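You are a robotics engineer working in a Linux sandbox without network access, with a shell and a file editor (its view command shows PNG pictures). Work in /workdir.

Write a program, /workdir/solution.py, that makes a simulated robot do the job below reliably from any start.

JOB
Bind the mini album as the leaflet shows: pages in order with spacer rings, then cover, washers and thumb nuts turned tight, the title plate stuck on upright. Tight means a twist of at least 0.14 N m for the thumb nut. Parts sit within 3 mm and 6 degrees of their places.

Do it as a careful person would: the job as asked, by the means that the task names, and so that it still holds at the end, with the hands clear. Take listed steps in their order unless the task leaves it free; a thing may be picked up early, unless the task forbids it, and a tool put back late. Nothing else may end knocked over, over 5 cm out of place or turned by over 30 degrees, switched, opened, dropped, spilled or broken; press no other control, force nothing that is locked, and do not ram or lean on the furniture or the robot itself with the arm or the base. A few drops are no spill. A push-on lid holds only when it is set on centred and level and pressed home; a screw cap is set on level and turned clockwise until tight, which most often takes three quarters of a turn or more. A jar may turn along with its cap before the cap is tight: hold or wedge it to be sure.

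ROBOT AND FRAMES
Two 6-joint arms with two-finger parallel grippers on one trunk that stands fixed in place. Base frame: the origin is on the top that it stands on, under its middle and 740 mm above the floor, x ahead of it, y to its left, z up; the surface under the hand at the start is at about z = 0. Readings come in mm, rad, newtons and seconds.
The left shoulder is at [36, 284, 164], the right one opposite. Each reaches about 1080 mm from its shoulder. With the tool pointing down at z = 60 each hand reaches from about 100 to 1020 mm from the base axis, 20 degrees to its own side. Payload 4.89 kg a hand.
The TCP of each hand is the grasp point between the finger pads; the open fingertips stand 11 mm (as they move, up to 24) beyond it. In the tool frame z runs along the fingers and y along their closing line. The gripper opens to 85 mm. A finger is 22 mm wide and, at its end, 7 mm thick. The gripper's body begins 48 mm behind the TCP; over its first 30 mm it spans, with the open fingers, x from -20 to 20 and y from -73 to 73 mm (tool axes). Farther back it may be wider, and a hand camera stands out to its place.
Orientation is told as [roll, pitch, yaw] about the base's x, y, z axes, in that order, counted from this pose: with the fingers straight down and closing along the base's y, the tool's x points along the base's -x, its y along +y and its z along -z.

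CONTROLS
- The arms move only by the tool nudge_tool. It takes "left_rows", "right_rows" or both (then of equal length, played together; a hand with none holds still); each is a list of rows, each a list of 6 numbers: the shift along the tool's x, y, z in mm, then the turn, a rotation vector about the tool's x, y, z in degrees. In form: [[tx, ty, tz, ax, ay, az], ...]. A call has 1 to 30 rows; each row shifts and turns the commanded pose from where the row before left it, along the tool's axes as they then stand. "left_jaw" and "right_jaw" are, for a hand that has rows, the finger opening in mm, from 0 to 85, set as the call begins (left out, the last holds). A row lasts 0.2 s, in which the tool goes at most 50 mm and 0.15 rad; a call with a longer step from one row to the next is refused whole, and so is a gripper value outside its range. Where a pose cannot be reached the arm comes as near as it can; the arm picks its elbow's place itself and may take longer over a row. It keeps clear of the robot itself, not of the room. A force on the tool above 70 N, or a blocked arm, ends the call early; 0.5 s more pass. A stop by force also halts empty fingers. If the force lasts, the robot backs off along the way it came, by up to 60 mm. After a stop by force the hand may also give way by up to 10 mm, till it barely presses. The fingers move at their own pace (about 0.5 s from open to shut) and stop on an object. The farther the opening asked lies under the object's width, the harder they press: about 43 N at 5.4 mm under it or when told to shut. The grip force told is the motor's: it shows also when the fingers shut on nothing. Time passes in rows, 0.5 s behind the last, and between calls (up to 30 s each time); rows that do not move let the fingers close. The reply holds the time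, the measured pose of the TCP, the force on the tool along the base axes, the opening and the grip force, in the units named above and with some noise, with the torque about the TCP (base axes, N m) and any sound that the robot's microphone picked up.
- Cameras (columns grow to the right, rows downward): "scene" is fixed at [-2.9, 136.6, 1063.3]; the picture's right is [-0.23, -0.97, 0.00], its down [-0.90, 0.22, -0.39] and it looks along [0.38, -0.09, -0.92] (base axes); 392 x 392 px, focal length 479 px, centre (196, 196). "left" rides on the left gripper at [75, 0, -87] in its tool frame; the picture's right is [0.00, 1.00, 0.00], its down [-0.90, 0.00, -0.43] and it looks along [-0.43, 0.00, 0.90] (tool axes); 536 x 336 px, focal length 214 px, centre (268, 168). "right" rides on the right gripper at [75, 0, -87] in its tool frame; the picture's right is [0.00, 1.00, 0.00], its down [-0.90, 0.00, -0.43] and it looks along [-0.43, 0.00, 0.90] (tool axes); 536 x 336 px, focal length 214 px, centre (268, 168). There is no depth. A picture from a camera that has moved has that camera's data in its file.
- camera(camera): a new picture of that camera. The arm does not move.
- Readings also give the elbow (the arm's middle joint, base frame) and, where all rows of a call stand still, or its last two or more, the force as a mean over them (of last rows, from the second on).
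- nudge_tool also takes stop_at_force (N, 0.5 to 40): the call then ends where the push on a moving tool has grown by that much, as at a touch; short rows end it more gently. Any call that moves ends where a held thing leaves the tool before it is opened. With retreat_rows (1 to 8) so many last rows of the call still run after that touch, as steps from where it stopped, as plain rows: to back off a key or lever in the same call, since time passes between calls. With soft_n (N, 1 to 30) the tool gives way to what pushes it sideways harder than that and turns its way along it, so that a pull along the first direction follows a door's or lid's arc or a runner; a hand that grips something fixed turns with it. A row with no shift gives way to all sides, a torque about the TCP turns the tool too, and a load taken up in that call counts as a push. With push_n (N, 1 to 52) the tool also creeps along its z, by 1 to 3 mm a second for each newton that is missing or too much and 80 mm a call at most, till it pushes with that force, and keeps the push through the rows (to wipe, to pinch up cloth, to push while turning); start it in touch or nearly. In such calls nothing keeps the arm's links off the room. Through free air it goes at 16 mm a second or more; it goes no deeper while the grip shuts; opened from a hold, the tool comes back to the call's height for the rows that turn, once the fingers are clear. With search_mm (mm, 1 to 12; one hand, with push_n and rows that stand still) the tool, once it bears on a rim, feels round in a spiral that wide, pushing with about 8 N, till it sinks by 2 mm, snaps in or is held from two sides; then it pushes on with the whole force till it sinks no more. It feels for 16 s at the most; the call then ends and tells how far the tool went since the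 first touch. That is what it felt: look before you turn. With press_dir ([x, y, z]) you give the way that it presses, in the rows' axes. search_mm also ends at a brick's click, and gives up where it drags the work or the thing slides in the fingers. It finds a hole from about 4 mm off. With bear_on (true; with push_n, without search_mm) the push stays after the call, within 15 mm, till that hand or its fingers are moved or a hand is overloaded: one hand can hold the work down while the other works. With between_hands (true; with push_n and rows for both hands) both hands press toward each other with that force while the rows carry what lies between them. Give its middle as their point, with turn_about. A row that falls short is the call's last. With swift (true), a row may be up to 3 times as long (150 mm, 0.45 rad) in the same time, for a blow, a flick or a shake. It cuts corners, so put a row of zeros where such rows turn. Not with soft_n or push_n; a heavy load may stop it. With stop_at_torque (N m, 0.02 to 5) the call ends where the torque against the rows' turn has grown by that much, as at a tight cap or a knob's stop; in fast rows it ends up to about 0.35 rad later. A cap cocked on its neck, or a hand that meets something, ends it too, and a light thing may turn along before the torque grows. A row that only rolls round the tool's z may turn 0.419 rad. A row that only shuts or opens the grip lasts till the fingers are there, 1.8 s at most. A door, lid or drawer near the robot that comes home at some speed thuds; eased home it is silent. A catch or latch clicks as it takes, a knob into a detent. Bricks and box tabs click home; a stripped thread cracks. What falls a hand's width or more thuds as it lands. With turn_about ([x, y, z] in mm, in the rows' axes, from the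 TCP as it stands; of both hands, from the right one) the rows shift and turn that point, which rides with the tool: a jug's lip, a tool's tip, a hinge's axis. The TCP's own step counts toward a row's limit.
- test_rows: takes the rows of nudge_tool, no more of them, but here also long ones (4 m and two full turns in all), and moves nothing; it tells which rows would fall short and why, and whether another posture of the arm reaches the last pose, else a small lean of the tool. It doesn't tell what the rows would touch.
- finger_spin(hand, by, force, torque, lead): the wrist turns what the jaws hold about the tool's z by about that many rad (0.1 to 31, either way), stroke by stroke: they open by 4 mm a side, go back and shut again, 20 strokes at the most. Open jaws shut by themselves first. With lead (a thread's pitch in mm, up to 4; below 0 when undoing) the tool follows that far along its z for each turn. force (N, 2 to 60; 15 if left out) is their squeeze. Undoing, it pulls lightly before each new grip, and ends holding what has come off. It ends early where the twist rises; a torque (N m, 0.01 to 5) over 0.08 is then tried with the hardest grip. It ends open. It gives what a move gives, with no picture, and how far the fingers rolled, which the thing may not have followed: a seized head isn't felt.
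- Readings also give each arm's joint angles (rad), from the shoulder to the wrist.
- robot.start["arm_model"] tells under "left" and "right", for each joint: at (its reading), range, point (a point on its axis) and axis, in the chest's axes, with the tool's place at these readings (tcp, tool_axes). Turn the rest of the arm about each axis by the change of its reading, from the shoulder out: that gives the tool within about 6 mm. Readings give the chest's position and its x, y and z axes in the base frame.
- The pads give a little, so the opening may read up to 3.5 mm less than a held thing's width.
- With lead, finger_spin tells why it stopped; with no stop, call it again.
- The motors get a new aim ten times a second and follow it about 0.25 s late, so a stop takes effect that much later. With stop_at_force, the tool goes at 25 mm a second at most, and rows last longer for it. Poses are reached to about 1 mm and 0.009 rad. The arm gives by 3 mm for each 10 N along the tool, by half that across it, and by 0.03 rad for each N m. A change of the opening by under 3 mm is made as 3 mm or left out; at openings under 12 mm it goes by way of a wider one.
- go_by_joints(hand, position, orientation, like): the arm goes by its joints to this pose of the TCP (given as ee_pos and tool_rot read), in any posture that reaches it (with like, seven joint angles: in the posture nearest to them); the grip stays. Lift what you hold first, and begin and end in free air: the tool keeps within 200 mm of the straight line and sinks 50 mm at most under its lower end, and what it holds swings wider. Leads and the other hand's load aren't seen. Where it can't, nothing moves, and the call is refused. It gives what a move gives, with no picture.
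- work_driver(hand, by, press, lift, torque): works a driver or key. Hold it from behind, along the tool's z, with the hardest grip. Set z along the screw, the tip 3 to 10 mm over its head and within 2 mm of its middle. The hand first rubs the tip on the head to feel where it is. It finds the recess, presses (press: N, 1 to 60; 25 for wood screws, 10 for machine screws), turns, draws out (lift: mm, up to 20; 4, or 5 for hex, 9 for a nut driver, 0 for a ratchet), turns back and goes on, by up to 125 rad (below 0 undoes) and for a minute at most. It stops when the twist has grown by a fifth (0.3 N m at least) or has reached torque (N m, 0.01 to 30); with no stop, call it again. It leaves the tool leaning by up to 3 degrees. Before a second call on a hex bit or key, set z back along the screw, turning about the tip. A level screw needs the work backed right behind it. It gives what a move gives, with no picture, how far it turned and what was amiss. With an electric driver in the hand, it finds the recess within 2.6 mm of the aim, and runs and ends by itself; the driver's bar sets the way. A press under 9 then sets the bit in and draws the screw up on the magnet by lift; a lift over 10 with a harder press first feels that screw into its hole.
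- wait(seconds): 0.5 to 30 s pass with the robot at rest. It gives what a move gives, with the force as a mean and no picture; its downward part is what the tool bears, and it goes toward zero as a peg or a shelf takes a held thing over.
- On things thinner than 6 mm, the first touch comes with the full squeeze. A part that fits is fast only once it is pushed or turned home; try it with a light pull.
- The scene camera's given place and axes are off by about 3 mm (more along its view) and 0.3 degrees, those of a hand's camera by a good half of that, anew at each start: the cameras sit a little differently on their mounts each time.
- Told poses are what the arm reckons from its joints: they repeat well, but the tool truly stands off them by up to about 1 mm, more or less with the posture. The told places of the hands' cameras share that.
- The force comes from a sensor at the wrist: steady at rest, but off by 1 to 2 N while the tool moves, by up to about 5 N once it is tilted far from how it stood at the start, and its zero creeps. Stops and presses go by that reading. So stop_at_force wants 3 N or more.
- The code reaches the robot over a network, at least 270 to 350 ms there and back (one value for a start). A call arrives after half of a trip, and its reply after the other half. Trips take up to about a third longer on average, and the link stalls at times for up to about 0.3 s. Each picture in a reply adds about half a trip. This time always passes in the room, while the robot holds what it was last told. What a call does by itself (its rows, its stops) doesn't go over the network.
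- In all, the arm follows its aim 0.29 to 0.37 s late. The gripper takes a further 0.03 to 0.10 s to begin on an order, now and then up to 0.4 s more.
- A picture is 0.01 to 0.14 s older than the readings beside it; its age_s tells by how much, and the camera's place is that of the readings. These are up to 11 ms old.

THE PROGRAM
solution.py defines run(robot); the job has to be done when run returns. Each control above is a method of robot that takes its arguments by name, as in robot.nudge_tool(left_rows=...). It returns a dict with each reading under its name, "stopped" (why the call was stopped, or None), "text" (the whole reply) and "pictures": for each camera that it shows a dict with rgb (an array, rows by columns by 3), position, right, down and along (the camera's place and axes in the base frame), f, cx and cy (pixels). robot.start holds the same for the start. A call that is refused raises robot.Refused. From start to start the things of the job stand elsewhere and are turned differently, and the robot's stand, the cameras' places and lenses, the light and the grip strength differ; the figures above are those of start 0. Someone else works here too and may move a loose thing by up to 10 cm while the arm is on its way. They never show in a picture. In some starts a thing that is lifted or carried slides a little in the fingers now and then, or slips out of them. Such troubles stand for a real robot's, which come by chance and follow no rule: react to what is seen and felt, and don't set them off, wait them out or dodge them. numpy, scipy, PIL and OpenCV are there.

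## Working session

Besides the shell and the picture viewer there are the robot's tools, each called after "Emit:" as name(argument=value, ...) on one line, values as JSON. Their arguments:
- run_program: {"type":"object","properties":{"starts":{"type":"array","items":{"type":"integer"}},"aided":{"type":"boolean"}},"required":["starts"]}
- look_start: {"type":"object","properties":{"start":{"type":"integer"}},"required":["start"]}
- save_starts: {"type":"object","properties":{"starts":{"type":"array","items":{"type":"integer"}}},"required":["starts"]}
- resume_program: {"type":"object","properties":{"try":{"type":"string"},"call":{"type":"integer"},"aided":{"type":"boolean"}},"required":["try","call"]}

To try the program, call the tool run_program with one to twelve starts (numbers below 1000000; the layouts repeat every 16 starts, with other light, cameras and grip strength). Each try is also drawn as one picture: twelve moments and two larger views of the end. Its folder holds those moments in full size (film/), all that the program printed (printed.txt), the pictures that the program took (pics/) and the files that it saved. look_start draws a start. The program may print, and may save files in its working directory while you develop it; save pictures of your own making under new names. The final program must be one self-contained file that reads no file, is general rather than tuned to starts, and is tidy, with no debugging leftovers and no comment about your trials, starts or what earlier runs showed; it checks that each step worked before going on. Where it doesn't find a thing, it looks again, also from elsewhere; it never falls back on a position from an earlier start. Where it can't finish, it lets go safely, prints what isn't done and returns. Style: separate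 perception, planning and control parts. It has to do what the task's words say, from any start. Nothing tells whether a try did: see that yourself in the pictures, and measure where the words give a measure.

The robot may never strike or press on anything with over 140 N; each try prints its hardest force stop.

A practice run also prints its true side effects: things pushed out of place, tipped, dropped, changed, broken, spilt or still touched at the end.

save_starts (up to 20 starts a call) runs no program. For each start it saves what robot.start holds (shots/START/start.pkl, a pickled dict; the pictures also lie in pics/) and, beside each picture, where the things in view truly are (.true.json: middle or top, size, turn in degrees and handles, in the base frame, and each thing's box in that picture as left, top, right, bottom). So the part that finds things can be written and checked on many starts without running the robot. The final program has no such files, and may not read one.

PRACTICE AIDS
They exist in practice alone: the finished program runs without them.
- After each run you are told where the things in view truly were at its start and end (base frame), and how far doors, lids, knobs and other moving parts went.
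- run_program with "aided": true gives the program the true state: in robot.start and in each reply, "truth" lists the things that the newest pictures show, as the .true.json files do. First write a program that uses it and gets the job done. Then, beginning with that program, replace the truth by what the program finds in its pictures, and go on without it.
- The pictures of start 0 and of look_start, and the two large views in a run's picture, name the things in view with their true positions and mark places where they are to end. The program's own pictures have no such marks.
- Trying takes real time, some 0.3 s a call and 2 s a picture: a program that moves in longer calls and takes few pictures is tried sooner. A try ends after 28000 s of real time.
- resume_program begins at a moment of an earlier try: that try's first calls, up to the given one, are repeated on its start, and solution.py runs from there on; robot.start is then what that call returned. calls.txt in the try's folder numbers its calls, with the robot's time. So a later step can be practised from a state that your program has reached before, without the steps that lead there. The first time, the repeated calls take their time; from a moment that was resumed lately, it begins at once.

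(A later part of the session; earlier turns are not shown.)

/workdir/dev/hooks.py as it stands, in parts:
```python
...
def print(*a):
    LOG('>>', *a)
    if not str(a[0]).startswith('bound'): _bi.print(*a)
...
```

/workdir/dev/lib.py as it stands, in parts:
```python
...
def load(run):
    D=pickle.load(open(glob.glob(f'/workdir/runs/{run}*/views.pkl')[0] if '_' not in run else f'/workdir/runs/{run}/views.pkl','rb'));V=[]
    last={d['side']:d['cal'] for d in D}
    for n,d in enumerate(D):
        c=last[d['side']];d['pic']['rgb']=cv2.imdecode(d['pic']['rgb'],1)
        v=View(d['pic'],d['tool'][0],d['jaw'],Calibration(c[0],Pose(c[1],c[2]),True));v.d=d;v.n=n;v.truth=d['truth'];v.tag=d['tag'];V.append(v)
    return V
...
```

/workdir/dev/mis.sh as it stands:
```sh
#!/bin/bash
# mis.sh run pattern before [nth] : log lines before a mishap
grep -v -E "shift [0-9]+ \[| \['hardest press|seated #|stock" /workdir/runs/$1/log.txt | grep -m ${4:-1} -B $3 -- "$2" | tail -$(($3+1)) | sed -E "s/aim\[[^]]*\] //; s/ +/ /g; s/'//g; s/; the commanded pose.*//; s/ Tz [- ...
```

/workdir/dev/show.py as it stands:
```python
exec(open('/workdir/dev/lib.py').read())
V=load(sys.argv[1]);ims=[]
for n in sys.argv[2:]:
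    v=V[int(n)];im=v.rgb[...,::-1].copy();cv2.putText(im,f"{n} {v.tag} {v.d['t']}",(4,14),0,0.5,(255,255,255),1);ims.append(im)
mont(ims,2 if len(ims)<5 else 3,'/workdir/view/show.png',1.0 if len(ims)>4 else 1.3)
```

```bash
cd /workdir && grep -h -B3 -A2 "leant" runs/016_start2/log.txt runs/014_start2/log.txt | cut -c1-330 | head -24; grep -m2 stock runs/016_start2/log.txt | cut -c1-300; grep -m1 "seated" runs/016_start2/log.txt | cut -c1-200
```

```text
[ 530.6]    seated #73 spacer ring [339.25  43.91  40.27] yaw 0.7 tilt 0 {'rim': 0.88} seen 1.5 off [-0.51  0.27 -0.13] [('ring', [339.0, 44.0, 41.0], 28.0, 0)]
[ 530.6]    seated #73 yellow page [320.    85.48  39.18] yaw 0.3 tilt 0 {'outline': 0.9, 'photo': 0.69} seen 1.7 off [-0.27  0.07  0.18] [('page', [319.0, 86.0, 39.0], -90.0, 0)]
[ 530.6] >> bound: spacer ring on the right post at 36 mm
[ 535.6]    text r p[ 243.4 -132.1  134.5] aim[369.07 113.97 122.11] yaw -70.7 F[-0.7, -0.3, 0.0] Tz -0.01 w 35.2 g 0.0 ['the right forearm leant on something, up to 50 N', 'hardest press of base, trunk or arm so far: 48 N', 'stops so far: 1', 'stopped in row 13 (right hand): the arm was blocked; the commanded pose is now the me
[ 535.6] >> purple page at 44 mm: the right arm stopped: stopped in row 13 (right hand): the arm was blocked; the commanded pose is now the measured one
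[ 538.8]    text r p[303.6  84.8 169.5] aim[ 243.4 -132.1  134.5] yaw -0.0 F[-1.1, -0.6, 0.2] Tz 0.0 w 35.2 g 0.0 ['hardest press of base, trunk or arm so far: 48 N', 'stops so far: 1']
--
RESYNC left [567.  40. 301.] [-22.4  60.   16.8] [-0.006 -0.09   0.003] ['the left wrist leant on something, up to 217 N', 'hardest press of base, trunk or arm so far: 197 N', 'stops so far: 1', 'stopped in row 10 (left hand): the arm was blocked; the commanded pose is now the measured one']
B [305.  85.   8.]
[('ring', 208, -84, 0), ('ring', 217, 39, 0), ('ring', 142, 93, 0), ('ring', 360, -8, 0), ('ring', 56, 158, 0), ('ring', 309, 286, 0), ('ring', 215, 170, 0), (' nut', 393, 248, 0), ('ring', 150, -204, 0)]
[  60.2] stock [('ring', 359, -8, 11, 1.0, 0), ('ring', 215, 38, 11, 1.0, 0), ('ring', 214, 169, 11, 0.99, 0), ('late', 318, 338, 18, 0.99, 0), ('ring', 206, -84, 12, 0.98, 0), ('ring', 308, 285, 11, 0.98, 0), ('ring', 149, -204, 12, 0.98, 0), (' nut', 396, 122, 12, 0.95, 0), ('ring', 140, 92, 11, 0
[ 609.1] stock [('late', 318, 338, 18, 0.99, 0), ('ring', 149, -204, 12, 0.98, 0), (' nut', 396, 122, 12, 0.95, 0), ('sher', 408, -40, 17, 0.92, 0), (' nut', 392, 247, 13, 0.92, 0), ('over', 419, -170, 17, 0.91, 0), ('sher', 409, 209, 16, 0.87, 0), ('ring', 55, 157, 4, 0.85, 0), ('page', 214, -170, 
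[  75.3]    seated #17 back cover [319.74  84.65  10.26] yaw 0.1 tilt 0 {'outline': 0.78} seen 2.0 off [0.2  0.12 0.41] []
```

Emit:
run_program(starts=[0,2,4,6,8,9,10,11,12,13,14,15], aided=true)

```text
start 0: the program ran to its end; ended at 976 s after 556 calls; force stops 0; side effects: none; picture: runs/028_start0/film.png
truly, at the start (base frame, mm): album page middle [370.0, -170.0, 21.0], turned -90.0 degrees; spacer ring middle [471.0, 23.0, 12.0], turned -134.0 degrees; spacer ring middle [281.0, 208.0, 12.0], turned 68.0 degrees; album page middle [265.0, 340.0, 21.0], turned -90.0 degrees; spacer ring middle [175.0, -5.0, 4.0], turned -117.0 degrees; spacer ring middle [135.0, 12.0, 4.0], turned -107.0 degrees; album page middle [470.0, 340.0, 21.0], turned -90.0 degrees; spacer ring middle [388.0, 233.0, 12.0], turned 178.0 degrees; spacer ring middle [340.0, -26.0, 12.0], turned -156.0 degrees; album page middle [265.0, -170.0, 21.0], turned -90.0 degrees; spacer ring middle [575.0, 354.0, 4.0], turned -108.0 degrees; spacer ring middle [200.0, -140.0, 12.0], turned -157.0 degrees; album front cover middle [471.0, -170.0, 18.0], turned -90.0 degrees; title plate middle [370.0, 340.0, 19.0], turned -90.0 degrees; flower washer middle [460.0, 210.0, 18.0], turned -90.0 degrees; flower washer middle [460.0, -40.0, 18.0], turned -90.0 degrees
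truly, at the end (base frame, mm): album page middle [371.0, 86.0, 17.0], turned -90.0 degrees; album page middle [371.0, 86.0, 28.0], turned -90.0 degrees; album page middle [371.0, 86.0, 39.0], turned -90.0 degrees; album page middle [371.0, 86.0, 50.0], turned -90.0 degrees; album front cover middle [371.0, 86.0, 57.0], turned -90.0 degrees; title plate middle [370.0, 340.0, 19.0], turned -90.0 degrees; flower washer middle [390.0, 44.0, 60.0], turned -90.0 degrees; flower washer middle [391.0, 128.0, 60.0], turned -91.0 degrees; thumb nut middle [391.0, 127.0, 70.0], turned -100.0 degrees; thumb nut middle [347.0, 235.0, 14.0], turned -70.0 degrees; album back cover middle [371.0, 85.0, 40.0], turned -90.0 degrees; album project board middle [355.0, 85.0, 8.0], turned -90.0 degrees; album leaflet middle [616.0, 85.0, 133.0], turned -90.0 degrees
thumb nut on the left post at 62 mm: the left arm stopped: stopped in row 4 (left hand): the held thing left the tool; the commanded pose is now the measured one
thumb nut on the left post at 62 mm: the left arm stopped: it fell short
thumb nut on the left post at 62 mm: the left arm stopped: it fell short
thumb nut on the left post at 62 mm: the left arm stopped: it fell short
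thumb nut on the left post at 62 mm: the left arm stopped: it fell short
thumb nut on the left post at 62 mm: the left arm stopped: it fell short
thumb nut on the left post at 62 mm: the left arm stopped: it fell short
thumb nut on the left post at 62 mm: the left arm stopped: it fell short
thumb nut on the left post at 62 mm: the left arm stopped: it fell short
Stopped: the thumb nut on the left post at 62 mm couldn't be bound
Stopped: the left arm stopped: it fell short
Not done: thumb nut on the left post at 62 mm; thumb nut on the right post at 62 mm; title plate at 59 mm

start 2: the program ran to its end; ended at 1283 s after 653 calls; force stops 0; side effects: none; picture: runs/028_start2/film.png
truly, at the start (base frame, mm): album page middle [320.0, -170.0, 21.0], turned -90.0 degrees; spacer ring middle [208.0, -84.0, 12.0], turned 87.0 degrees; spacer ring middle [217.0, 39.0, 12.0], turned -77.0 degrees; album page middle [215.0, 340.0, 21.0], turned -90.0 degrees; spacer ring middle [142.0, 93.0, 12.0], turned 106.0 degrees; album page middle [420.0, 340.0, 21.0], turned -90.0 degrees; spacer ring middle [360.0, -8.0, 12.0], turned 126.0 degrees; spacer ring middle [56.0, 158.0, 4.0], turned 90.0 degrees; album page middle [215.0, -170.0, 21.0], turned -90.0 degrees; spacer ring middle [309.0, 286.0, 12.0], turned -108.0 degrees; spacer ring middle [215.0, 170.0, 12.0], turned -32.0 degrees; album front cover middle [421.0, -170.0, 18.0], turned -90.0 degrees; title plate middle [320.0, 340.0, 19.0], turned -90.0 degrees; flower washer middle [410.0, 210.0, 18.0], turned -90.0 degrees; flower washer middle [410.0, -40.0, 18.0], turned -90.0 degrees; thumb nut middle [393.0, 248.0, 14.0], turned -95.0 degrees
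truly, at the end (base frame, mm): album page middle [320.0, 84.0, 17.0], turned -90.0 degrees; album page middle [320.0, 85.0, 28.0], turned -91.0 degrees; album page middle [320.0, 85.0, 39.0], turned -91.0 degrees; album page middle [320.0, 85.0, 50.0], turned -90.0 degrees; album front cover middle [320.0, 85.0, 57.0], turned -91.0 degrees; title plate middle [320.0, 340.0, 19.0], turned -90.0 degrees; flower washer middle [339.0, 42.0, 61.0], turned -107.0 degrees; flower washer middle [341.0, 127.0, 60.0], turned -90.0 degrees; thumb nut middle [340.0, 42.0, 70.0], turned -103.0 degrees; thumb nut middle [340.0, 126.0, 68.0], turned 156.0 degrees; album back cover middle [320.0, 84.0, 40.0], turned -90.0 degrees; album project board middle [305.0, 85.0, 8.0], turned -90.0 degrees; album leaflet middle [566.0, 85.0, 133.0], turned -90.0 degrees; cotton napkin middle [304.0, -388.0, 23.0], its own corners [[310.0, -398.0, 1.0], [264.0, -485.0, 1.0], [329.0, -414.0, 1.0], [351.0, -266.0, 1.0]], 21% lying open
spacer ring on the right post at 47 mm: it has to be laid down and taken anew
thumb nut on the right post at 62 mm: the left arm stopped: it fell short
thumb nut on the right post at 62 mm: the left arm stopped: it fell short
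thumb nut on the right post at 62 mm: the left arm stopped: it fell short
thumb nut on the right post at 62 mm: the left arm stopped: it fell short
thumb nut on the right post at 62 mm: the left arm stopped: it fell short
thumb nut on the right post at 62 mm: the left arm stopped: it fell short
thumb nut on the right post at 62 mm: the left arm stopped: it fell short
thumb nut on the right post at 62 mm: the left arm stopped: it fell short
thumb nut on the right post at 62 mm: the left arm stopped: it fell short
Stopped: the thumb nut on the right post at 62 mm couldn't be bound
Stopped: the left arm stopped: it fell short
Not done: thumb nut on the right post at 62 mm; title plate at 59 mm

start 4: the program ran to its end; ended at 808 s after 446 calls; force stops 0; side effects: none; picture: runs/028_start4/film.png
truly, at the start (base frame, mm): album page middle [370.0, -270.0, 21.0], turned -90.0 degrees; spacer ring middle [414.0, 169.0, 12.0], turned 121.0 degrees; spacer ring middle [234.0, 34.0, 12.0], turned -148.0 degrees; album page middle [265.0, 240.0, 21.0], turned -90.0 degrees; spacer ring middle [229.0, -180.0, 12.0], turned -154.0 degrees; spacer ring middle [307.0, -47.0, 12.0], turned 133.0 degrees; album page middle [470.0, 240.0, 21.0], turned -90.0 degrees; spacer ring middle [385.0, 91.0, 12.0], turned 97.0 degrees; spacer ring middle [224.0, 144.0, 12.0], turned 93.0 degrees; album page middle [265.0, -270.0, 21.0], turned -90.0 degrees; spacer ring middle [158.0, 101.0, 4.0], turned -82.0 degrees; spacer ring middle [249.0, -11.0, 12.0], turned 27.0 degrees; album front cover middle [471.0, -270.0, 18.0], turned -90.0 degrees; title plate middle [370.0, 240.0, 19.0], turned -90.0 degrees; flower washer middle [460.0, 110.0, 18.0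], turned -90.0 degrees; flower washer middle [460.0, -140.0, 18.0], turned -90.0 degrees
truly, at the end (base frame, mm): album page middle [370.0, -15.0, 17.0], turned -90.0 degrees; album page middle [370.0, -15.0, 28.0], turned -90.0 degrees; album page middle [370.0, -15.0, 39.0], turned -91.0 degrees; album page middle [370.0, -15.0, 50.0], turned -90.0 degrees; album front cover middle [370.0, -15.0, 57.0], turned -90.0 degrees; title plate middle [370.0, 240.0, 19.0], turned -90.0 degrees; flower washer middle [389.0, -58.0, 60.0], turned -91.0 degrees; flower washer middle [390.0, 26.0, 60.0], turned -91.0 degrees; thumb nut middle [470.0, 45.0, 14.0], turned -90.0 degrees; thumb nut middle [390.0, 27.0, 70.0], turned -138.0 degrees; album back cover middle [370.0, -15.0, 40.0], turned -91.0 degrees; album project board middle [355.0, -15.0, 8.0], turned -90.0 degrees; album leaflet middle [616.0, -15.0, 133.0], turned -90.0 degrees
thumb nut on the left post at 62 mm: the left arm stopped: it fell short
thumb nut on the left post at 62 mm: the left arm stopped: it fell short
thumb nut on the left post at 62 mm: the left arm stopped: it fell short
thumb nut on the left post at 62 mm: the left arm stopped: it fell short
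thumb nut on the left post at 62 mm: the left arm stopped: it fell short
thumb nut on the left post at 62 mm: the left arm stopped: it fell short
thumb nut on the left post at 62 mm: the left arm stopped: it fell short
thumb nut on the left post at 62 mm: the left arm stopped: it fell short
thumb nut on the left post at 62 mm: the left arm stopped: it fell short
Stopped: the thumb nut on the left post at 62 mm couldn't be bound
Stopped: the left arm stopped: it fell short
Not done: thumb nut on the left post at 62 mm; thumb nut on the right post at 62 mm; title plate at 59 mm

start 6: the program ran to its end; ended at 947 s after 507 calls; force stops 0; side effects: none; picture: runs/028_start6/film.png
truly, at the start (base frame, mm): album page middle [370.0, -220.0, 21.0], turned -90.0 degrees; album page middle [265.0, 290.0, 21.0], turned -90.0 degrees; album page middle [470.0, 290.0, 21.0], turned -90.0 degrees; spacer ring middle [424.0, -37.0, 12.0], turned 150.0 degrees; spacer ring middle [393.0, 121.0, 12.0], turned 162.0 degrees; album page middle [265.0, -220.0, 21.0], turned -90.0 degrees; album front cover middle [471.0, -220.0, 18.0], turned -90.0 degrees; title plate middle [370.0, 290.0, 19.0], turned -90.0 degrees; flower washer middle [460.0, 160.0, 18.0], turned -90.0 degrees; flower washer middle [460.0, -90.0, 18.0], turned -90.0 degrees; thumb nut middle [470.0, 95.0, 14.0], turned -90.0 degrees; album leaflet middle [616.0, 35.0, 133.0], turned -90.0 degrees; cotton napkin middle [354.0, -438.0, 23.0], its own corners [[360.0, -448.0, 1.0], [314.0, -535.0, 1.0], [379.0, -464.0, 1.0], [401.0, -316.0, 1.0]], 21% lying open; album back cover middle [370.0, 35.0, 40.0], turned -90.0 degrees; album project board middle [355.0, 35.0, 8.0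], turned -90.0 degrees
truly, at the end (base frame, mm): album page middle [370.0, 34.0, 17.0], turned -90.0 degrees; album page middle [370.0, 34.0, 28.0], turned -90.0 degrees; album page middle [370.0, 34.0, 39.0], turned -90.0 degrees; album page middle [370.0, 34.0, 50.0], turned -90.0 degrees; album front cover middle [370.0, 34.0, 57.0], turned -90.0 degrees; title plate middle [370.0, 290.0, 19.0], turned -90.0 degrees; flower washer middle [390.0, -8.0, 60.0], turned -90.0 degrees; flower washer middle [390.0, 76.0, 60.0], turned -90.0 degrees; thumb nut middle [390.0, 76.0, 70.0], turned -89.0 degrees; album back cover middle [370.0, 34.0, 40.0], turned -90.0 degrees; album project board middle [355.0, 35.0, 8.0], turned -90.0 degrees; album leaflet middle [616.0, 35.0, 133.0], turned -90.0 degrees
spacer ring on the right post at 47 mm: it has to be laid down and taken anew
thumb nut on the left post at 62 mm: the left arm stopped: it fell short
thumb nut on the left post at 62 mm: the left arm stopped: it fell short
thumb nut on the left post at 62 mm: the left arm stopped: it fell short
thumb nut on the left post at 62 mm: the left arm stopped: it fell short
thumb nut on the left post at 62 mm: the left arm stopped: it fell short
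thumb nut on the left post at 62 mm: the left arm stopped: it fell short
thumb nut on the left post at 62 mm: the left arm stopped: it fell short
thumb nut on the left post at 62 mm: the left arm stopped: it fell short
thumb nut on the left post at 62 mm: the left arm stopped: it fell short
Stopped: the thumb nut on the left post at 62 mm couldn't be bound
Stopped: the left arm stopped: it fell short
Not done: thumb nut on the left post at 62 mm; thumb nut on the right post at 62 mm; title plate at 59 mm

start 8: the program ran to its end; ended at 1239 s after 665 calls; force stops 0; side effects: none; picture: runs/028_start8/film.png
truly, at the start (base frame, mm): album page middle [320.0, -170.0, 21.0], turned -90.0 degrees; spacer ring middle [242.0, 73.0, 12.0], turned -72.0 degrees; album page middle [215.0, 340.0, 21.0], turned -90.0 degrees; spacer ring middle [436.0, -1.0, 12.0], turned 177.0 degrees; spacer ring middle [197.0, 258.0, 12.0], turned -87.0 degrees; album page middle [420.0, 340.0, 21.0], turned -90.0 degrees; spacer ring middle [344.0, 185.0, 12.0], turned -93.0 degrees; album page middle [215.0, -170.0, 21.0], turned -90.0 degrees; spacer ring middle [264.0, 218.0, 12.0], turned 46.0 degrees; spacer ring middle [392.0, 88.0, 12.0], turned -16.0 degrees; album front cover middle [421.0, -170.0, 18.0], turned -90.0 degrees; title plate middle [320.0, 340.0, 19.0], turned -90.0 degrees; flower washer middle [410.0, 210.0, 18.0], turned -90.0 degrees; flower washer middle [410.0, -40.0, 18.0], turned -90.0 degrees; thumb nut middle [389.0, 249.0, 14.0], turned -90.0 degrees; album leaflet middle [566.0, 85.0, 133.0], turned -90.0 degrees
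truly, at the end (base frame, mm): album page middle [319.0, 86.0, 17.0], turned -90.0 degrees; album page middle [320.0, 86.0, 28.0], turned -90.0 degrees; album page middle [320.0, 86.0, 39.0], turned -90.0 degrees; album page middle [320.0, 86.0, 50.0], turned -90.0 degrees; album front cover middle [320.0, 86.0, 57.0], turned -90.0 degrees; title plate middle [320.0, 341.0, 19.0], turned -90.0 degrees; flower washer middle [340.0, 128.0, 61.0], turned -91.0 degrees; flower washer middle [340.0, 44.0, 61.0], turned -90.0 degrees; thumb nut middle [340.0, 128.0, 68.0], turned -90.0 degrees; thumb nut middle [150.0, -116.0, 14.0], turned -86.0 degrees; album back cover middle [320.0, 86.0, 40.0], turned -90.0 degrees; album project board middle [305.0, 85.0, 8.0], turned -90.0 degrees; album leaflet middle [566.0, 85.0, 133.0], turned -90.0 degrees
spacer ring on the left post at 36 mm: it isn't where it was seen
spacer ring on the left post at 47 mm: it has to be laid down and taken anew
thumb nut on the left post at 62 mm: the left arm stopped: it fell short
thumb nut on the left post at 62 mm: the left arm stopped: it fell short
thumb nut on the left post at 62 mm: the left arm stopped: it fell short
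thumb nut on the left post at 62 mm: the left arm stopped: it fell short
thumb nut on the left post at 62 mm: the left arm stopped: it fell short
thumb nut on the left post at 62 mm: the left arm stopped: it fell short
thumb nut on the left post at 62 mm: the left arm stopped: it fell short
thumb nut on the left post at 62 mm: the left arm stopped: it fell short
thumb nut on the left post at 62 mm: the left arm stopped: it fell short
Stopped: the thumb nut on the left post at 62 mm couldn't be bound
Stopped: the left arm stopped: it fell short
Not done: thumb nut on the left post at 62 mm; thumb nut on the right post at 62 mm; title plate at 59 mm

start 9: the program ran to its end; ended at 1252 s after 605 calls; force stops 0; side effects: none; picture: runs/028_start9/film.png
truly, at the start (base frame, mm): album page middle [320.0, -220.0, 21.0], turned -90.0 degrees; spacer ring middle [338.0, -106.0, 12.0], turned -132.0 degrees; album page middle [215.0, 290.0, 21.0], turned -90.0 degrees; spacer ring middle [202.0, 202.0, 12.0], turned -124.0 degrees; album page middle [420.0, 290.0, 21.0], turned -90.0 degrees; spacer ring middle [273.0, -102.0, 12.0], turned -175.0 degrees; spacer ring middle [121.0, -37.0, 4.0], turned 74.0 degrees; album page middle [215.0, -220.0, 21.0], turned -90.0 degrees; spacer ring middle [523.0, 329.0, 4.0], turned -119.0 degrees; spacer ring middle [294.0, 237.0, 12.0], turned 35.0 degrees; album front cover middle [421.0, -220.0, 18.0], turned -90.0 degrees; title plate middle [320.0, 290.0, 19.0], turned -90.0 degrees; flower washer middle [410.0, 160.0, 18.0], turned -90.0 degrees; flower washer middle [410.0, -90.0, 18.0], turned -90.0 degrees; thumb nut middle [420.0, 95.0, 14.0], turned -90.0 degrees; thumb nut middle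 [500.0, -223.0, 6.0], turned -163.0 degrees
truly, at the end (base frame, mm): album page middle [320.0, 35.0, 17.0], turned -90.0 degrees; album page middle [320.0, 35.0, 28.0], turned -91.0 degrees; album page middle [320.0, 35.0, 39.0], turned -91.0 degrees; album page middle [320.0, 35.0, 50.0], turned -91.0 degrees; album front cover middle [320.0, 35.0, 57.0], turned -91.0 degrees; title plate middle [320.0, 290.0, 19.0], turned -90.0 degrees; flower washer middle [339.0, -8.0, 61.0], turned -91.0 degrees; flower washer middle [340.0, 76.0, 60.0], turned -91.0 degrees; thumb nut middle [340.0, 76.0, 68.0], turned -178.0 degrees; thumb nut middle [339.0, -8.0, 70.0], turned 158.0 degrees; album back cover middle [320.0, 34.0, 40.0], turned -91.0 degrees; album project board middle [305.0, 35.0, 8.0], turned -90.0 degrees; album leaflet middle [566.0, 35.0, 133.0], turned -90.0 degrees; cotton napkin middle [304.0, -438.0, 23.0], its own corners [[310.0, -448.0, 1.0], [264.0, -535.0, 1.0], [329.0, -464.0, 1.0], [351.0, -316.0, 1.0]], 21% lying open
spacer ring on the right post at 47 mm: it has to be laid down and taken anew
thumb nut on the right post at 62 mm: the left arm stopped: it fell short
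thumb nut on the right post at 62 mm: the left arm stopped: it fell short
thumb nut on the right post at 62 mm: the left arm stopped: it fell short
thumb nut on the right post at 62 mm: the left arm stopped: it fell short
thumb nut on the right post at 62 mm: the left arm stopped: it fell short
thumb nut on the right post at 62 mm: the left arm stopped: it fell short
thumb nut on the right post at 62 mm: the left arm stopped: it fell short
thumb nut on the right post at 62 mm: the left arm stopped: it fell short
thumb nut on the right post at 62 mm: the left arm stopped: it fell short
Stopped: the thumb nut on the right post at 62 mm couldn't be bound
Stopped: the left arm stopped: it fell short
Not done: thumb nut on the right post at 62 mm; title plate at 59 mm

start 10: the program ran to its end; ended at 1269 s after 677 calls; force stops 0; side effects: none; picture: runs/028_start10/film.png
truly, at the start (base frame, mm): album page middle [370.0, -170.0, 21.0], turned -90.0 degrees; album page middle [265.0, 340.0, 21.0], turned -90.0 degrees; spacer ring middle [390.0, -80.0, 12.0], turned 72.0 degrees; album page middle [470.0, 340.0, 21.0], turned -90.0 degrees; album page middle [265.0, -170.0, 21.0], turned -90.0 degrees; album front cover middle [471.0, -170.0, 18.0], turned -90.0 degrees; title plate middle [370.0, 340.0, 19.0], turned -90.0 degrees; flower washer middle [460.0, 210.0, 18.0], turned -90.0 degrees; flower washer middle [460.0, -40.0, 18.0], turned -90.0 degrees; thumb nut middle [470.0, 145.0, 14.0], turned -90.0 degrees; thumb nut middle [273.0, -76.0, 14.0], turned 144.0 degrees; album leaflet middle [616.0, 85.0, 133.0], turned -90.0 degrees; cotton napkin middle [354.0, -388.0, 23.0], its own corners [[360.0, -398.0, 1.0], [314.0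, -485.0, 1.0], [379.0, -414.0, 1.0], [401.0, -266.0, 1.0]], 21% lying open; album back cover middle [370.0, 85.0, 40.0], turned -90.0 degrees; album project board middle [355.0, 85.0, 8.0], turned -90.0 degrees
truly, at the end (base frame, mm): album page middle [370.0, 85.0, 17.0], turned -90.0 degrees; album page middle [370.0, 85.0, 28.0], turned -90.0 degrees; album page middle [370.0, 85.0, 39.0], turned -90.0 degrees; album page middle [370.0, 85.0, 50.0], turned -90.0 degrees; album front cover middle [371.0, 85.0, 57.0], turned -91.0 degrees; title plate middle [370.0, 340.0, 19.0], turned -90.0 degrees; flower washer middle [390.0, 127.0, 60.0], turned -92.0 degrees; flower washer middle [390.0, 43.0, 60.0], turned -91.0 degrees; thumb nut middle [390.0, 127.0, 68.0], turned 177.0 degrees; thumb nut middle [390.0, 43.0, 70.0], turned 149.0 degrees; album back cover middle [371.0, 85.0, 40.0], turned -90.0 degrees; album project board middle [355.0, 85.0, 8.0], turned -90.0 degrees; album leaflet middle [616.0, 85.0, 133.0], turned -90.0 degrees; cotton napkin middle [354.0, -388.0, 23.0], its own corners [[360.0, -398.0, 1.0], [314.0, -485.0, 1.0], [379.0, -414.0, 1.0], [401.0, -266.0, 1.0]], 21% lying open
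spacer ring on the left post at 26 mm: the fingers didn't close on it
thumb nut on the right post at 62 mm: the left arm stopped: it fell short
thumb nut on the right post at 62 mm: the left arm stopped: it fell short
thumb nut on the right post at 62 mm: the left arm stopped: it fell short
thumb nut on the right post at 62 mm: the left arm stopped: it fell short
thumb nut on the right post at 62 mm: the left arm stopped: it fell short
thumb nut on the right post at 62 mm: the left arm stopped: it fell short
thumb nut on the right post at 62 mm: the left arm stopped: it fell short
thumb nut on the right post at 62 mm: the left arm stopped: it fell short
thumb nut on the right post at 62 mm: the left arm stopped: it fell short
Stopped: the thumb nut on the right post at 62 mm couldn't be bound
Stopped: the left arm stopped: it fell short
Not done: thumb nut on the right post at 62 mm; title plate at 59 mm

start 11: the program ran to its end; ended at 1166 s after 588 calls; force stops 0; side effects: none; picture: runs/028_start11/film.png
truly, at the start (base frame, mm): album page middle [320.0, -220.0, 21.0], turned -90.0 degrees; spacer ring middle [317.0, -62.0, 12.0], turned -75.0 degrees; album page middle [215.0, 290.0, 21.0], turned -90.0 degrees; spacer ring middle [236.0, 192.0, 12.0], turned 95.0 degrees; spacer ring middle [337.0, -108.0, 12.0], turned -15.0 degrees; album page middle [420.0, 290.0, 21.0], turned -90.0 degrees; spacer ring middle [298.0, 202.0, 12.0], turned -96.0 degrees; spacer ring middle [492.0, -221.0, 4.0], turned -17.0 degrees; album page middle [215.0, -220.0, 21.0], turned -90.0 degrees; spacer ring middle [153.0, -57.0, 12.0], turned 118.0 degrees; spacer ring middle [346.0, 124.0, 12.0], turned 26.0 degrees; album front cover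 middle [421.0, -220.0, 18.0], turned -90.0 degrees; title plate middle [320.0, 290.0, 19.0], turned -90.0 degrees; flower washer middle [410.0, 160.0, 18.0], turned -90.0 degrees; flower washer middle [410.0, -90.0, 18.0], turned -90.0 degrees; thumb nut middle [420.0, 95.0, 14.0], turned -90.0 degrees
truly, at the end (base frame, mm): album page middle [320.0, 36.0, 17.0], turned -90.0 degrees; album page middle [320.0, 36.0, 28.0], turned -91.0 degrees; album page middle [320.0, 36.0, 39.0], turned -91.0 degrees; album page middle [320.0, 36.0, 50.0], turned -91.0 degrees; album front cover middle [320.0, 36.0, 57.0], turned -91.0 degrees; title plate middle [320.0, 290.0, 19.0], turned -90.0 degrees; flower washer middle [340.0, -7.0, 61.0], turned -90.0 degrees; flower washer middle [340.0, 77.0, 60.0], turned -91.0 degrees; thumb nut middle [340.0, 77.0, 68.0], turned -179.0 degrees; thumb nut middle [340.0, -7.0, 70.0], turned 55.0 degrees; album back cover middle [320.0, 35.0, 40.0], turned -90.0 degrees; album project board middle [305.0, 35.0, 8.0], turned -90.0 degrees; album leaflet middle [566.0, 35.0, 133.0], turned -90.0 degrees; cotton napkin middle [304.0, -438.0, 23.0], its own corners [[310.0, -448.0, 1.0], [264.0, -535.0, 1.0], [329.0, -464.0, 1.0], [351.0, -316.0, 1.0]], 21% lying open
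thumb nut on the left post at 62 mm: it isn't where it was seen
thumb nut on the right post at 62 mm: the left arm stopped: it fell short
thumb nut on the right post at 62 mm: the left arm stopped: it fell short
thumb nut on the right post at 62 mm: the left arm stopped: it fell short
thumb nut on the right post at 62 mm: the left arm stopped: it fell short
thumb nut on the right post at 62 mm: the left arm stopped: it fell short
thumb nut on the right post at 62 mm: the left arm stopped: it fell short
thumb nut on the right post at 62 mm: the left arm stopped: it fell short
thumb nut on the right post at 62 mm: the left arm stopped: it fell short
thumb nut on the right post at 62 mm: the left arm stopped: it fell short
Stopped: the thumb nut on the right post at 62 mm couldn't be bound
Stopped: the left arm stopped: it fell short
Not done: thumb nut on the right post at 62 mm; title plate at 59 mm

start 12: the program ran to its end; ended at 984 s after 554 calls; force stops 0; side effects: none; picture: runs/028_start12/film.png
truly, at the start (base frame, mm): album page middle [320.0, -170.0, 21.0], turned -90.0 degrees; spacer ring middle [395.0, 20.0, 12.0], turned -35.0 degrees; album page middle [215.0, 340.0, 21.0], turned -90.0 degrees; album page middle [420.0, 340.0, 21.0], turned -90.0 degrees; album page middle [215.0, -170.0, 21.0], turned -90.0 degrees; album front cover middle [421.0, -170.0, 18.0], turned -90.0 degrees; title plate middle [320.0, 340.0, 19.0], turned -90.0 degrees; flower washer middle [410.0, 210.0, 18.0], turned -90.0 degrees; flower washer middle [410.0, -40.0, 18.0], turned -90.0 degrees; thumb nut middle [420.0, 145.0, 14.0], turned -90.0 degrees; album leaflet middle [566.0, 85.0, 133.0], turned -90.0 degrees; purple t-shirt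 middle [283.0, 579.0, 32.0], its own corners (two of the hem, then the upper outer ends) [[204.0, 575.0, 1.0], [276.0, 583.0, 1.0], [332.0, 481.0, 1.0], [228.0, 656.0, 1.0]], the middle of its top edge [367.0, 557.0, 5.0], 20% lying open; album back cover middle [320.0, 85.0, 40.0], turned -90.0 degrees; album project board middle [305.0, 85.0, 8.0], turned -90.0 degrees
truly, at the end (base frame, mm): album page middle [321.0, 86.0, 17.0], turned -90.0 degrees; album page middle [321.0, 86.0, 28.0], turned -90.0 degrees; album page middle [321.0, 86.0, 39.0], turned -90.0 degrees; album page middle [321.0, 86.0, 50.0], turned -90.0 degrees; album front cover middle [321.0, 86.0, 57.0], turned -90.0 degrees; title plate middle [320.0, 340.0, 19.0], turned -90.0 degrees; flower washer middle [340.0, 44.0, 61.0], turned -90.0 degrees; flower washer middle [340.0, 127.0, 61.0], turned -90.0 degrees; thumb nut middle [341.0, 127.0, 70.0], turned -90.0 degrees; thumb nut middle [294.0, 217.0, 14.0], turned 125.0 degrees; album back cover middle [321.0, 85.0, 40.0], turned -90.0 degrees; album project board middle [305.0, 85.0, 8.0], turned -90.0 degrees; album leaflet middle [566.0, 85.0, 133.0], turned -90.0 degrees
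orange page at 12 mm: the left arm stopped: stopped in row 5 (left hand): the held thing left the tool; the commanded pose is now the measured one
thumb nut on the left post at 62 mm: the left arm stopped: it fell short
thumb nut on the left post at 62 mm: the left arm stopped: it fell short
thumb nut on the left post at 62 mm: the left arm stopped: it fell short
thumb nut on the left post at 62 mm: the left arm stopped: it fell short
thumb nut on the left post at 62 mm: the left arm stopped: it fell short
thumb nut on the left post at 62 mm: the left arm stopped: it fell short
thumb nut on the left post at 62 mm: the left arm stopped: it fell short
thumb nut on the left post at 62 mm: the left arm stopped: it fell short
thumb nut on the left post at 62 mm: the left arm stopped: it fell short
Stopped: the thumb nut on the left post at 62 mm couldn't be bound
Stopped: the left arm stopped: it fell short
Not done: thumb nut on the left post at 62 mm; thumb nut on the right post at 62 mm; title plate at 59 mm

start 13: the program ran to its end; ended at 914 s after 491 calls; force stops 0; side effects: none; picture: runs/028_start13/film.png
truly, at the start (base frame, mm): album page middle [370.0, -270.0, 21.0], turned -90.0 degrees; spacer ring middle [257.0, 153.0, 12.0], turned 63.0 degrees; album page middle [265.0, 240.0, 21.0], turned -90.0 degrees; spacer ring middle [205.0, 198.0, 12.0], turned -176.0 degrees; spacer ring middle [139.0, 52.0, 4.0], turned 50.0 degrees; album page middle [470.0, 240.0, 21.0], turned -90.0 degrees; spacer ring middle [322.0, 308.0, 12.0], turned -13.0 degrees; album page middle [265.0, -270.0, 21.0], turned -90.0 degrees; spacer ring middle [352.0, 88.0, 12.0], turned 78.0 degrees; spacer ring middle [390.0, -140.0, 12.0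], turned 11.0 degrees; album front cover middle [471.0, -270.0, 18.0], turned -90.0 degrees; title plate middle [370.0, 240.0, 19.0], turned -90.0 degrees; flower washer middle [460.0, 110.0, 18.0], turned -90.0 degrees; flower washer middle [460.0, -140.0, 18.0], turned -90.0 degrees; thumb nut middle [429.0, 153.0, 14.0], turned 67.0 degrees; thumb nut middle [544.0, 228.0, 6.0], turned -174.0 degrees
truly, at the end (base frame, mm): album page middle [370.0, -15.0, 17.0], turned -91.0 degrees; album page middle [370.0, -15.0, 28.0], turned -91.0 degrees; album page middle [370.0, -15.0, 39.0], turned -91.0 degrees; album page middle [370.0, -15.0, 50.0], turned -91.0 degrees; album front cover middle [371.0, -15.0, 57.0], turned -91.0 degrees; title plate middle [370.0, 240.0, 19.0], turned -90.0 degrees; flower washer middle [390.0, -57.0, 60.0], turned -90.0 degrees; flower washer middle [391.0, 27.0, 60.0], turned -91.0 degrees; thumb nut middle [390.0, 26.0, 70.0], turned 56.0 degrees; thumb nut middle [544.0, 228.0, 6.0], turned -174.0 degrees; album back cover middle [370.0, -15.0, 40.0], turned -91.0 degrees; album project board middle [355.0, -15.0, 8.0], turned -90.0 degrees; album leaflet middle [616.0, -15.0, 133.0], turned -90.0 degrees
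spacer ring on the left post at 15 mm: it isn't where it was seen
thumb nut on the left post at 62 mm: the left arm stopped: it fell short
thumb nut on the left post at 62 mm: the left arm stopped: it fell short
thumb nut on the left post at 62 mm: the left arm stopped: it fell short
thumb nut on the left post at 62 mm: the left arm stopped: it fell short
thumb nut on the left post at 62 mm: the left arm stopped: it fell short
thumb nut on the left post at 62 mm: the left arm stopped: it fell short
thumb nut on the left post at 62 mm: the left arm stopped: it fell short
thumb nut on the left post at 62 mm: the left arm stopped: it fell short
thumb nut on the left post at 62 mm: the left arm stopped: it fell short
Stopped: the thumb nut on the left post at 62 mm couldn't be bound
Stopped: the left arm stopped: it fell short
Not done: thumb nut on the left post at 62 mm; thumb nut on the right post at 62 mm; title plate at 59 mm

start 14: the program ran to its end; ended at 1249 s after 739 calls; force stops 0; side effects: none; picture: runs/028_start14/film.png
truly, at the start (base frame, mm): album page middle [320.0, -170.0, 21.0], turned -90.0 degrees; spacer ring middle [262.0, 176.0, 12.0], turned -121.0 degrees; album page middle [215.0, 340.0, 21.0], turned -90.0 degrees; spacer ring middle [339.0, -80.0, 12.0], turned -57.0 degrees; spacer ring middle [301.0, -13.0, 12.0], turned -23.0 degrees; album page middle [420.0, 340.0, 21.0], turned -90.0 degrees; spacer ring middle [258.0, 11.0, 12.0], turned -109.0 degrees; spacer ring middle [207.0, 86.0, 12.0], turned 122.0 degrees; spacer ring middle [526.0, -171.0, 4.0], turned -147.0 degrees; album front cover middle [421.0, -170.0, 18.0], turned -90.0 degrees; title plate middle [320.0, 340.0, 19.0], turned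 -90.0 degrees; flower washer middle [410.0, 210.0, 18.0], turned -90.0 degrees; flower washer middle [410.0, -40.0, 18.0], turned -90.0 degrees; thumb nut middle [371.0, 187.0, 14.0], turned -19.0 degrees; thumb nut middle [280.0, 264.0, 14.0], turned 84.0 degrees; album leaflet middle [566.0, 85.0, 133.0], turned -90.0 degrees
truly, at the end (base frame, mm): album page middle [320.0, 86.0, 17.0], turned -91.0 degrees; album page middle [320.0, 86.0, 28.0], turned -91.0 degrees; album page middle [320.0, 86.0, 39.0], turned -91.0 degrees; album page middle [320.0, 86.0, 50.0], turned -91.0 degrees; album front cover middle [320.0, 86.0, 57.0], turned -91.0 degrees; title plate middle [320.0, 340.0, 19.0], turned -90.0 degrees; flower washer middle [340.0, 127.0, 61.0], turned -91.0 degrees; flower washer middle [339.0, 44.0, 61.0], turned -91.0 degrees; thumb nut middle [340.0, 127.0, 68.0], turned -30.0 degrees; thumb nut middle [280.0, 264.0, 14.0], turned 84.0 degrees; album back cover middle [320.0, 85.0, 40.0], turned -91.0 degrees; album project board middle [305.0, 85.0, 8.0], turned -90.0 degrees; album leaflet middle [578.0, 85.0, 133.0], turned -87.0 degrees
spacer ring on the left post at 47 mm: the fingers met something on their way down
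spacer ring on the left post at 47 mm: the fingers met something on their way down
spacer ring on the left post at 47 mm: the fingers met something on their way down
spacer ring on the left post at 47 mm: the fingers met something on their way down
spacer ring on the right post at 47 mm: it has to be laid down and taken anew
thumb nut on the left post at 62 mm: the left arm stopped: it fell short
thumb nut on the left post at 62 mm: the left arm stopped: it fell short
thumb nut on the left post at 62 mm: the left arm stopped: it fell short
thumb nut on the left post at 62 mm: the left arm stopped: it fell short
thumb nut on the left post at 62 mm: the left arm stopped: it fell short
thumb nut on the left post at 62 mm: the left arm stopped: it fell short
thumb nut on the left post at 62 mm: the left arm stopped: it fell short
thumb nut on the left post at 62 mm: the left arm stopped: it fell short
thumb nut on the left post at 62 mm: the left arm stopped: it fell short
Stopped: the thumb nut on the left post at 62 mm couldn't be bound
Stopped: the left arm stopped: it fell short
Not done: thumb nut on the left post at 62 mm; thumb nut on the right post at 62 mm; title plate at 59 mm

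start 15: the program ran to its end; ended at 3600 s after 5109 calls; force stops 1, the hardest at 70 N; side effects: none; picture: runs/028_start15/film.png
truly, at the start (base frame, mm): album page middle [370.0, -170.0, 21.0], turned -90.0 degrees; spacer ring middle [342.0, -32.0, 12.0], turned -31.0 degrees; spacer ring middle [319.0, 331.0, 12.0], turned -145.0 degrees; album page middle [265.0, 340.0, 21.0], turned -90.0 degrees; spacer ring middle [376.0, 173.0, 12.0], turned -121.0 degrees; spacer ring middle [352.0, 238.0, 12.0], turned -139.0 degrees; album page middle [470.0, 340.0, 21.0], turned -90.0 degrees; spacer ring middle [209.0, 210.0, 12.0], turned 51.0 degrees; spacer ring middle [185.0, 276.0, 8.0], turned -161.0 degrees; album page middle [265.0, -170.0, 21.0], turned -90.0 degrees; spacer ring middle [117.0, 181.0, 4.0], turned -28.0 degrees; spacer ring middle [144.0, 7.0, 4.0], turned -129.0 degrees; album front cover middle [471.0, -170.0, 18.0], turned -90.0 degrees; title plate middle [370.0, 340.0, 19.0], turned -90.0 degrees; flower washer middle [460.0, 210.0, 18.0], turned -90.0 degrees; flower washer middle [460.0, -40.0, 18.0], turned -90.0 degrees
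truly, at the end (base frame, mm): album page middle [371.0, 85.0, 17.0], turned -90.0 degrees; album page middle [371.0, 84.0, 28.0], turned -90.0 degrees; album page middle [371.0, 84.0, 39.0], turned -90.0 degrees; spacer ring middle [390.0, 126.0, 52.0], turned -169.0 degrees; album page middle [371.0, 84.0, 50.0], turned -90.0 degrees; spacer ring middle [41.0, 298.0, 4.0], turned 40.0 degrees; album front cover middle [471.0, -170.0, 18.0], turned -90.0 degrees; title plate middle [370.0, 340.0, 19.0], turned -90.0 degrees; flower washer middle [460.0, 210.0, 18.0], turned -90.0 degrees; flower washer middle [460.0, -40.0, 18.0], turned -90.0 degrees; thumb nut middle [425.0, 162.0, 14.0], turned -177.0 degrees; thumb nut middle [633.0, -166.0, 6.0], turned -89.0 degrees; album back cover middle [371.0, 85.0, 40.0], turned -90.0 degrees; album project board middle [355.0, 85.0, 8.0], turned -90.0 degrees; album leaflet middle [616.0, 85.0, 133.0], turned -90.0 degrees
spacer ring on the right post at 15 mm: it isn't where it was seen
spacer ring on the left post at 47 mm: the fingers didn't close on it
spacer ring on the left post at 47 mm: the fingers didn't close on it
spacer ring on the left post at 47 mm: the fingers didn't close on it
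spacer ring on the left post at 47 mm: the fingers didn't close on it
spacer ring on the left post at 47 mm: the fingers didn't close on it
spacer ring on the left post at 47 mm: the fingers didn't close on it
spacer ring on the left post at 47 mm: it has to be laid down and taken anew
spacer ring on the right post at 47 mm: neither hand can get at it
spacer ring on the right post at 47 mm: neither hand can get at it
spacer ring on the right post at 47 mm: neither hand can get at it
spacer ring on the right post at 47 mm: neither hand can get at it
spacer ring on the right post at 47 mm: neither hand can get at it
spacer ring on the right post at 47 mm: neither hand can get at it
spacer ring on the right post at 47 mm: neither hand can get at it
spacer ring on the right post at 47 mm: neither hand can get at it
spacer ring on the right post at 47 mm: neither hand can get at it
Stopped: the spacer ring on the right post at 47 mm couldn't be bound
Not done: spacer ring on the right post at 47 mm; cover at 55 mm; washer on the left post at 59 mm; washer on the right post at 59 mm; thumb nut on the left post at 62 mm; thumb nut on the right post at 62 mm; title plate at 59 mm
```

```bash
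cd /workdir && for s in 4 8 2; do grep -A2 "finger" runs/028_start$s/full.txt | cut -c1-170 | tail -7; echo; done
```

```text
427 781.0 finger l 0 {'by': 31, 'force': 15, 'torque': 0.2, 'lead': 0.8} [390.0, 26.3, 90.1] [0.007, 0.007, 2.956] [0.1, 0.0, 0.7] 31.5 0.0 ['fingers rolled: 19.024', 'st
428 782.7 nudge_ l 30 {} [388.3, 24.5, 89.9] [-0.002, -0.002, 2.607] [0.2, -0.3, 0.7] 31.5 0.0 []
429 783.9 nudge_ l 20 {} [388.6, 23.6, 89.9] [0.0, -0.002, 2.609] [0.7, -0.4, 0.6] 31.5 0.0 []

644 1140.3 finger l 0 {'by': 31, 'force': 15, 'torque': 0.2, 'lead': 0.8} [339.7, 126.9, 91.8] [0.007, -0.002, -3.138] [-0.3, 0.0, -0.9] 31.3 0.0 ['fingers rolled: 18.85'
645 1146.8 nudge_ l 27 {} [340.7, 127.9, 91.9] [0.007, -0.002, -0.007] [0.4, -0.2, -1.0] 31.3 0.1 []
646 1210.4 finger l 0 {'by': 31, 'force': 15, 'torque': 0.2, 'lead': 0.8} [339.5, 127.9, 88.4] [0.009, 0.014, 3.133] [-0.3, -0.4, -1.1] 31.3 0.0 ['fingers rolled: 18.85',
647 1212.2 nudge_ l 30 {} [338.6, 127.2, 89.3] [0.005, 0.01, 2.754] [0.2, -0.1, -1.2] 31.3 0.1 []
648 1213.5 nudge_ l 22 {} [338.1, 125.8, 89.3] [-0.002, 0.014, 2.745] [-0.5, 0.0, -1.1] 31.3 0.0 []

604 1140.7 finger l 0 {'by': 31, 'force': 15, 'torque': 0.2, 'lead': 0.8} [340.3, 125.9, 90.8] [0.007, 0.0, -0.084] [0.1, -0.3, -0.1] 30.4 0.2 ['fingers rolled: 3.159', '
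605 1142.4 nudge_ l 3 {} [339.8, 125.2, 91.5] [-0.002, -0.002, -0.002] [-0.7, -0.6, -0.6] 30.8 0.2 []
606 1144.6 nudge_ l 6 {'left_jaw': 31.0} [339.5, 125.2, 88.9] [0.0, 0.0, 0.524] [-0.8, -0.5, -0.4] 30.8 0.1 []
--
634 1254.3 finger l 0 {'by': 31, 'force': 15, 'torque': 0.2, 'lead': 0.8} [338.9, 42.1, 90.3] [0.01, -0.005, 2.967] [0.0, -0.6, 0.1] 31.2 0.0 ['fingers rolled: 19.024', '
635 1256.1 nudge_ l 30 {} [338.7, 40.7, 90.4] [0.005, -0.004, 2.574] [-0.5, 0.0, 0.0] 31.2 0.2 []
636 1257.3 nudge_ l 20 {} [337.9, 40.2, 90.3] [0.007, -0.002, 2.576] [-0.3, 0.1, -0.2] 31.2 0.0 []
```

```bash
cd /workdir && dev/mis.sh 028_start14 "met something" 4 1 200; dev/mis.sh 028_start14 "met something" 4 4 200; dev/mis.sh 028_start14 "laid down" 4 1 200; echo; dev/mis.sh 028_start10 "didn't close" 4 1 200; echo;  dev/mis.sh 028_start0 "held thing" 5 1 200; echo; dev/mis.sh 028_start12 "held thing" 3 2 200
```

```text
[ 578.3] == bind call 358 spacer ring on the left post at 47 mm
[ 583.2] again #81 spacer ring [ 525.65 -170.98 2.99] yaw -0.0 tilt 0 {hole: 1.0, rim: 0.81} seen 1.0 moved [ 0.22 0.09 -0.1 ] [(ring, [526.0, -171.0, 4.0], -147.0, 0)]
[ 585.2] again #82 spacer ring [ 525.72 -170.9 2.78] yaw -0.0 tilt 0 {hole: 1.0, rim: 0.8} seen 2.0 moved [ 0.08 0.07 -0.21] [(ring, [526.0, -171.0, 4.0], -147.0, 0)]
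[ 588.9] touch to 25.8 l p[ 524.9 -169.1 36.8] F[-1.2, -0.4, 0.8] w 26.9 g 0.0
[ 588.9] >> spacer ring on the left post at 47 mm: the fingers met something on their way down
[ 692.6] == recover call 433 spacer ring on the left post at 47 mm
[ 738.5] again #111 spacer ring [ 525.74 -171.27 3.31] yaw 0.0 tilt 0 {hole: 1.0, rim: 0.91} seen 1.0 moved [ 0.19 -0.33 -0.08] [(ring, [526.0, -171.0, 4.0], -147.0, 0)]
[ 740.5] again #112 spacer ring [ 525.7 -171.07 3.48] yaw 0.0 tilt 0 {hole: 1.0, rim: 0.83} seen 2.0 moved [-0.04 0.2 0.18] [(ring, [526.0, -171.0, 4.0], -147.0, 0)]
[ 745.0] touch to 26.0 l p[ 525.7 -169.8 29.3] F[-0.7, -0.1, 0.1] w 27.1 g 0.0
[ 745.0] >> spacer ring on the left post at 47 mm: the fingers met something on their way down
[ 831.1] == bind call 519 spacer ring on the right post at 47 mm
[ 847.8] again #126 spacer ring [ 159.92 -194.86 11.01] yaw 0.0 tilt 0 {hole: 1.0, rim: 1.0} seen 1.0 moved [0.04 0.16 0.05] [(ring, [160.0, -195.0, 12.0], 47.0, 0)]
[ 849.8] again #127 spacer ring [ 159.94 -194.77 11.08] yaw 0.0 tilt 0 {hole: 1.0, rim: 1.0} seen 2.0 moved [0.01 0.09 0.08] [(ring, [160.0, -195.0, 12.0], 47.0, 0)]
[ 855.9] took spacer ring shift 1.5 l p[ 169.4 -194.7 35.7] F[-0.9, 0.2, 0.5] w 16.1 g 36.9 want [ 169.61 -194.77 36. ]
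[ 855.9] >> spacer ring on the right post at 47 mm: it has to be laid down and taken anew

[ 318.4] >> bound: green page at 23 mm
[ 318.4] == bind call 199 spacer ring on the left post at 26 mm
[ 335.4] again #51 spacer ring [391.28 -80.31 11.3 ] yaw -0.0 tilt 0 {hole: 1.0, rim: 1.0} seen 1.0 moved [-0. 0.01 -0.04] [(ring, [390.0, -80.0, 12.0], 72.0, 0)]
[ 337.5] again #52 spacer ring [391.29 -80.32 11.53] yaw -0.0 tilt 0 {hole: 1.0, rim: 1.0} seen 2.0 moved [ 0.01 -0.01 0.23] [(ring, [390.0, -80.0, 12.0], 72.0, 0)]
[ 346.0] >> spacer ring on the left post at 26 mm: the fingers didnt close on it

[ 807.5] >> bound: washer on the right post at 59 mm
[ 807.5] == bind call 479 thumb nut on the left post at 62 mm
[ 810.4] again #106 thumb nut [470.88 144.74 13.69] yaw 0.0 tilt 0 {hole: 1.0, rim: 1.0} seen 1.0 moved [ 0.45 -0.22 -0.08] []
[ 812.4] again #107 thumb nut [470.89 144.7 13.07] yaw 0.0 tilt 0 {hole: 1.0, rim: 0.95} seen 2.0 moved [ 0.01 -0.04 -0.63] []
[ 819.0] took thumb nut shift 0 l p[470.8 144.6 34.3] F[0.6, 0.2, 1.0] w 20.3 g 43.2 want [470.89 144.7 34.37]
[ 820.7] text l p[403.7 129. 122.4] F[0.4, 0.0, 0.4] w 0.0 g 34.8 [stopped in row 4 (left hand): the held thing left the tool

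[ 88.3] text l p[ 314.7 -170.3 46. ] F[-0.1, 0.5, 0.9] w 24.1 g 33.9 [head pan, tilt: [0.134, 1.164]]
[ 88.3] took orange page shift 0 l p[ 314.7 -170.3 46. ] F[-0.1, 0.5, 0.9] w 24.1 g 33.9 want [ 314.79 -170.02 45.47]
[ 90.1] text l p[315.4 -74.8 122.2] F[0.2, -0.2, 0.1] w 4.9 g 0.1 [head pan, tilt: [0.134, 1.164], stopped in row 5 (left hand): the held thing left the tool
[ 90.1] >> orange page at 12 mm: the left arm stopped: stopped in row 5 (left hand): the held thing left the tool
```

```bash
cd /workdir && awk '$1>=358 && $1<=372' runs/028_start14/full.txt | cut -c1-175; python - <<'E'
import json,glob
for s in (14,):
    for f in glob.glob(f'shots/{s}/**/*scene*.true.json',recursive=True):
        for t in json.load(open(f)) if isinstance(json.load(open(f)),list) else json.load(open(f))['things']:
            if 'leaflet' in t['name']: print(t)
E
python dev/show.py 028_start14 81 82
```

```text
360 583.2 nudge_ l 15 {'left_jaw': 27.0} [525.9, -169.6, 120.7] [0.005, -0.002, 1.309] [-0.5, 0.4, 0.1] 26.9 0.0 []
362 585.2 nudge_ l 3 {'left_jaw': 27.0} [525.0, -169.5, 61.9] [0.0, -0.007, 1.31] [-1.1, 0.3, 3.3] 26.9 0.0 []
364 587.0 nudge_ l 2 {} [525.8, -169.9, 43.2] [0.0, -0.007, 1.312] [-1.6, 0.4, 3.0] 26.9 0.1 []
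365 588.9 nudge_ l 8 {'stop_at_force': 5} [524.9, -169.1, 36.8] [0.003, -0.005, 1.311] [-1.2, -0.4, 0.8] 26.9 0.0 ['stopped in row 5 (left hand): the force on the tool changed
366 590.5 nudge_ l 3 {} [524.9, -169.2, 37.7] [0.002, -0.007, 1.311] [0.0, 0.3, 0.2] 26.9 0.0 []
367 592.0 nudge_ l 3 {'left_jaw': 24.0} [525.3, -170.0, 37.6] [0.002, 0.002, 1.312] [-0.1, 0.4, 1.1] 24.0 0.0 []
368 593.4 nudge_ l 2 {} [526.2, -169.5, 62.0] [0.002, 0.002, 1.311] [0.0, -0.3, 0.1] 24.0 0.1 []
369 597.5 nudge_ l 16 {'left_jaw': 70.0} [371.1, 58.4, 125.0] [-0.005, 0.003, -0.002] [0.1, 0.2, 0.2] 70.3 0.0 []
371 599.5 nudge_ l 3 {'left_jaw': 70.0} [370.9, 114.4, 125.3] [0.002, -0.002, -0.002] [0.2, -0.1, 0.4] 70.3 0.1 []
{'name': 'album leaflet', 'centre': [566.0, 85.0, 133.0], 'size': [420.0, 193.0, 265.0], 'yaw': -90.0, 'tilt': 0, 'foot_top_z': [0.0, 265.0], 'box': [0, 66, 141, 245]}
```

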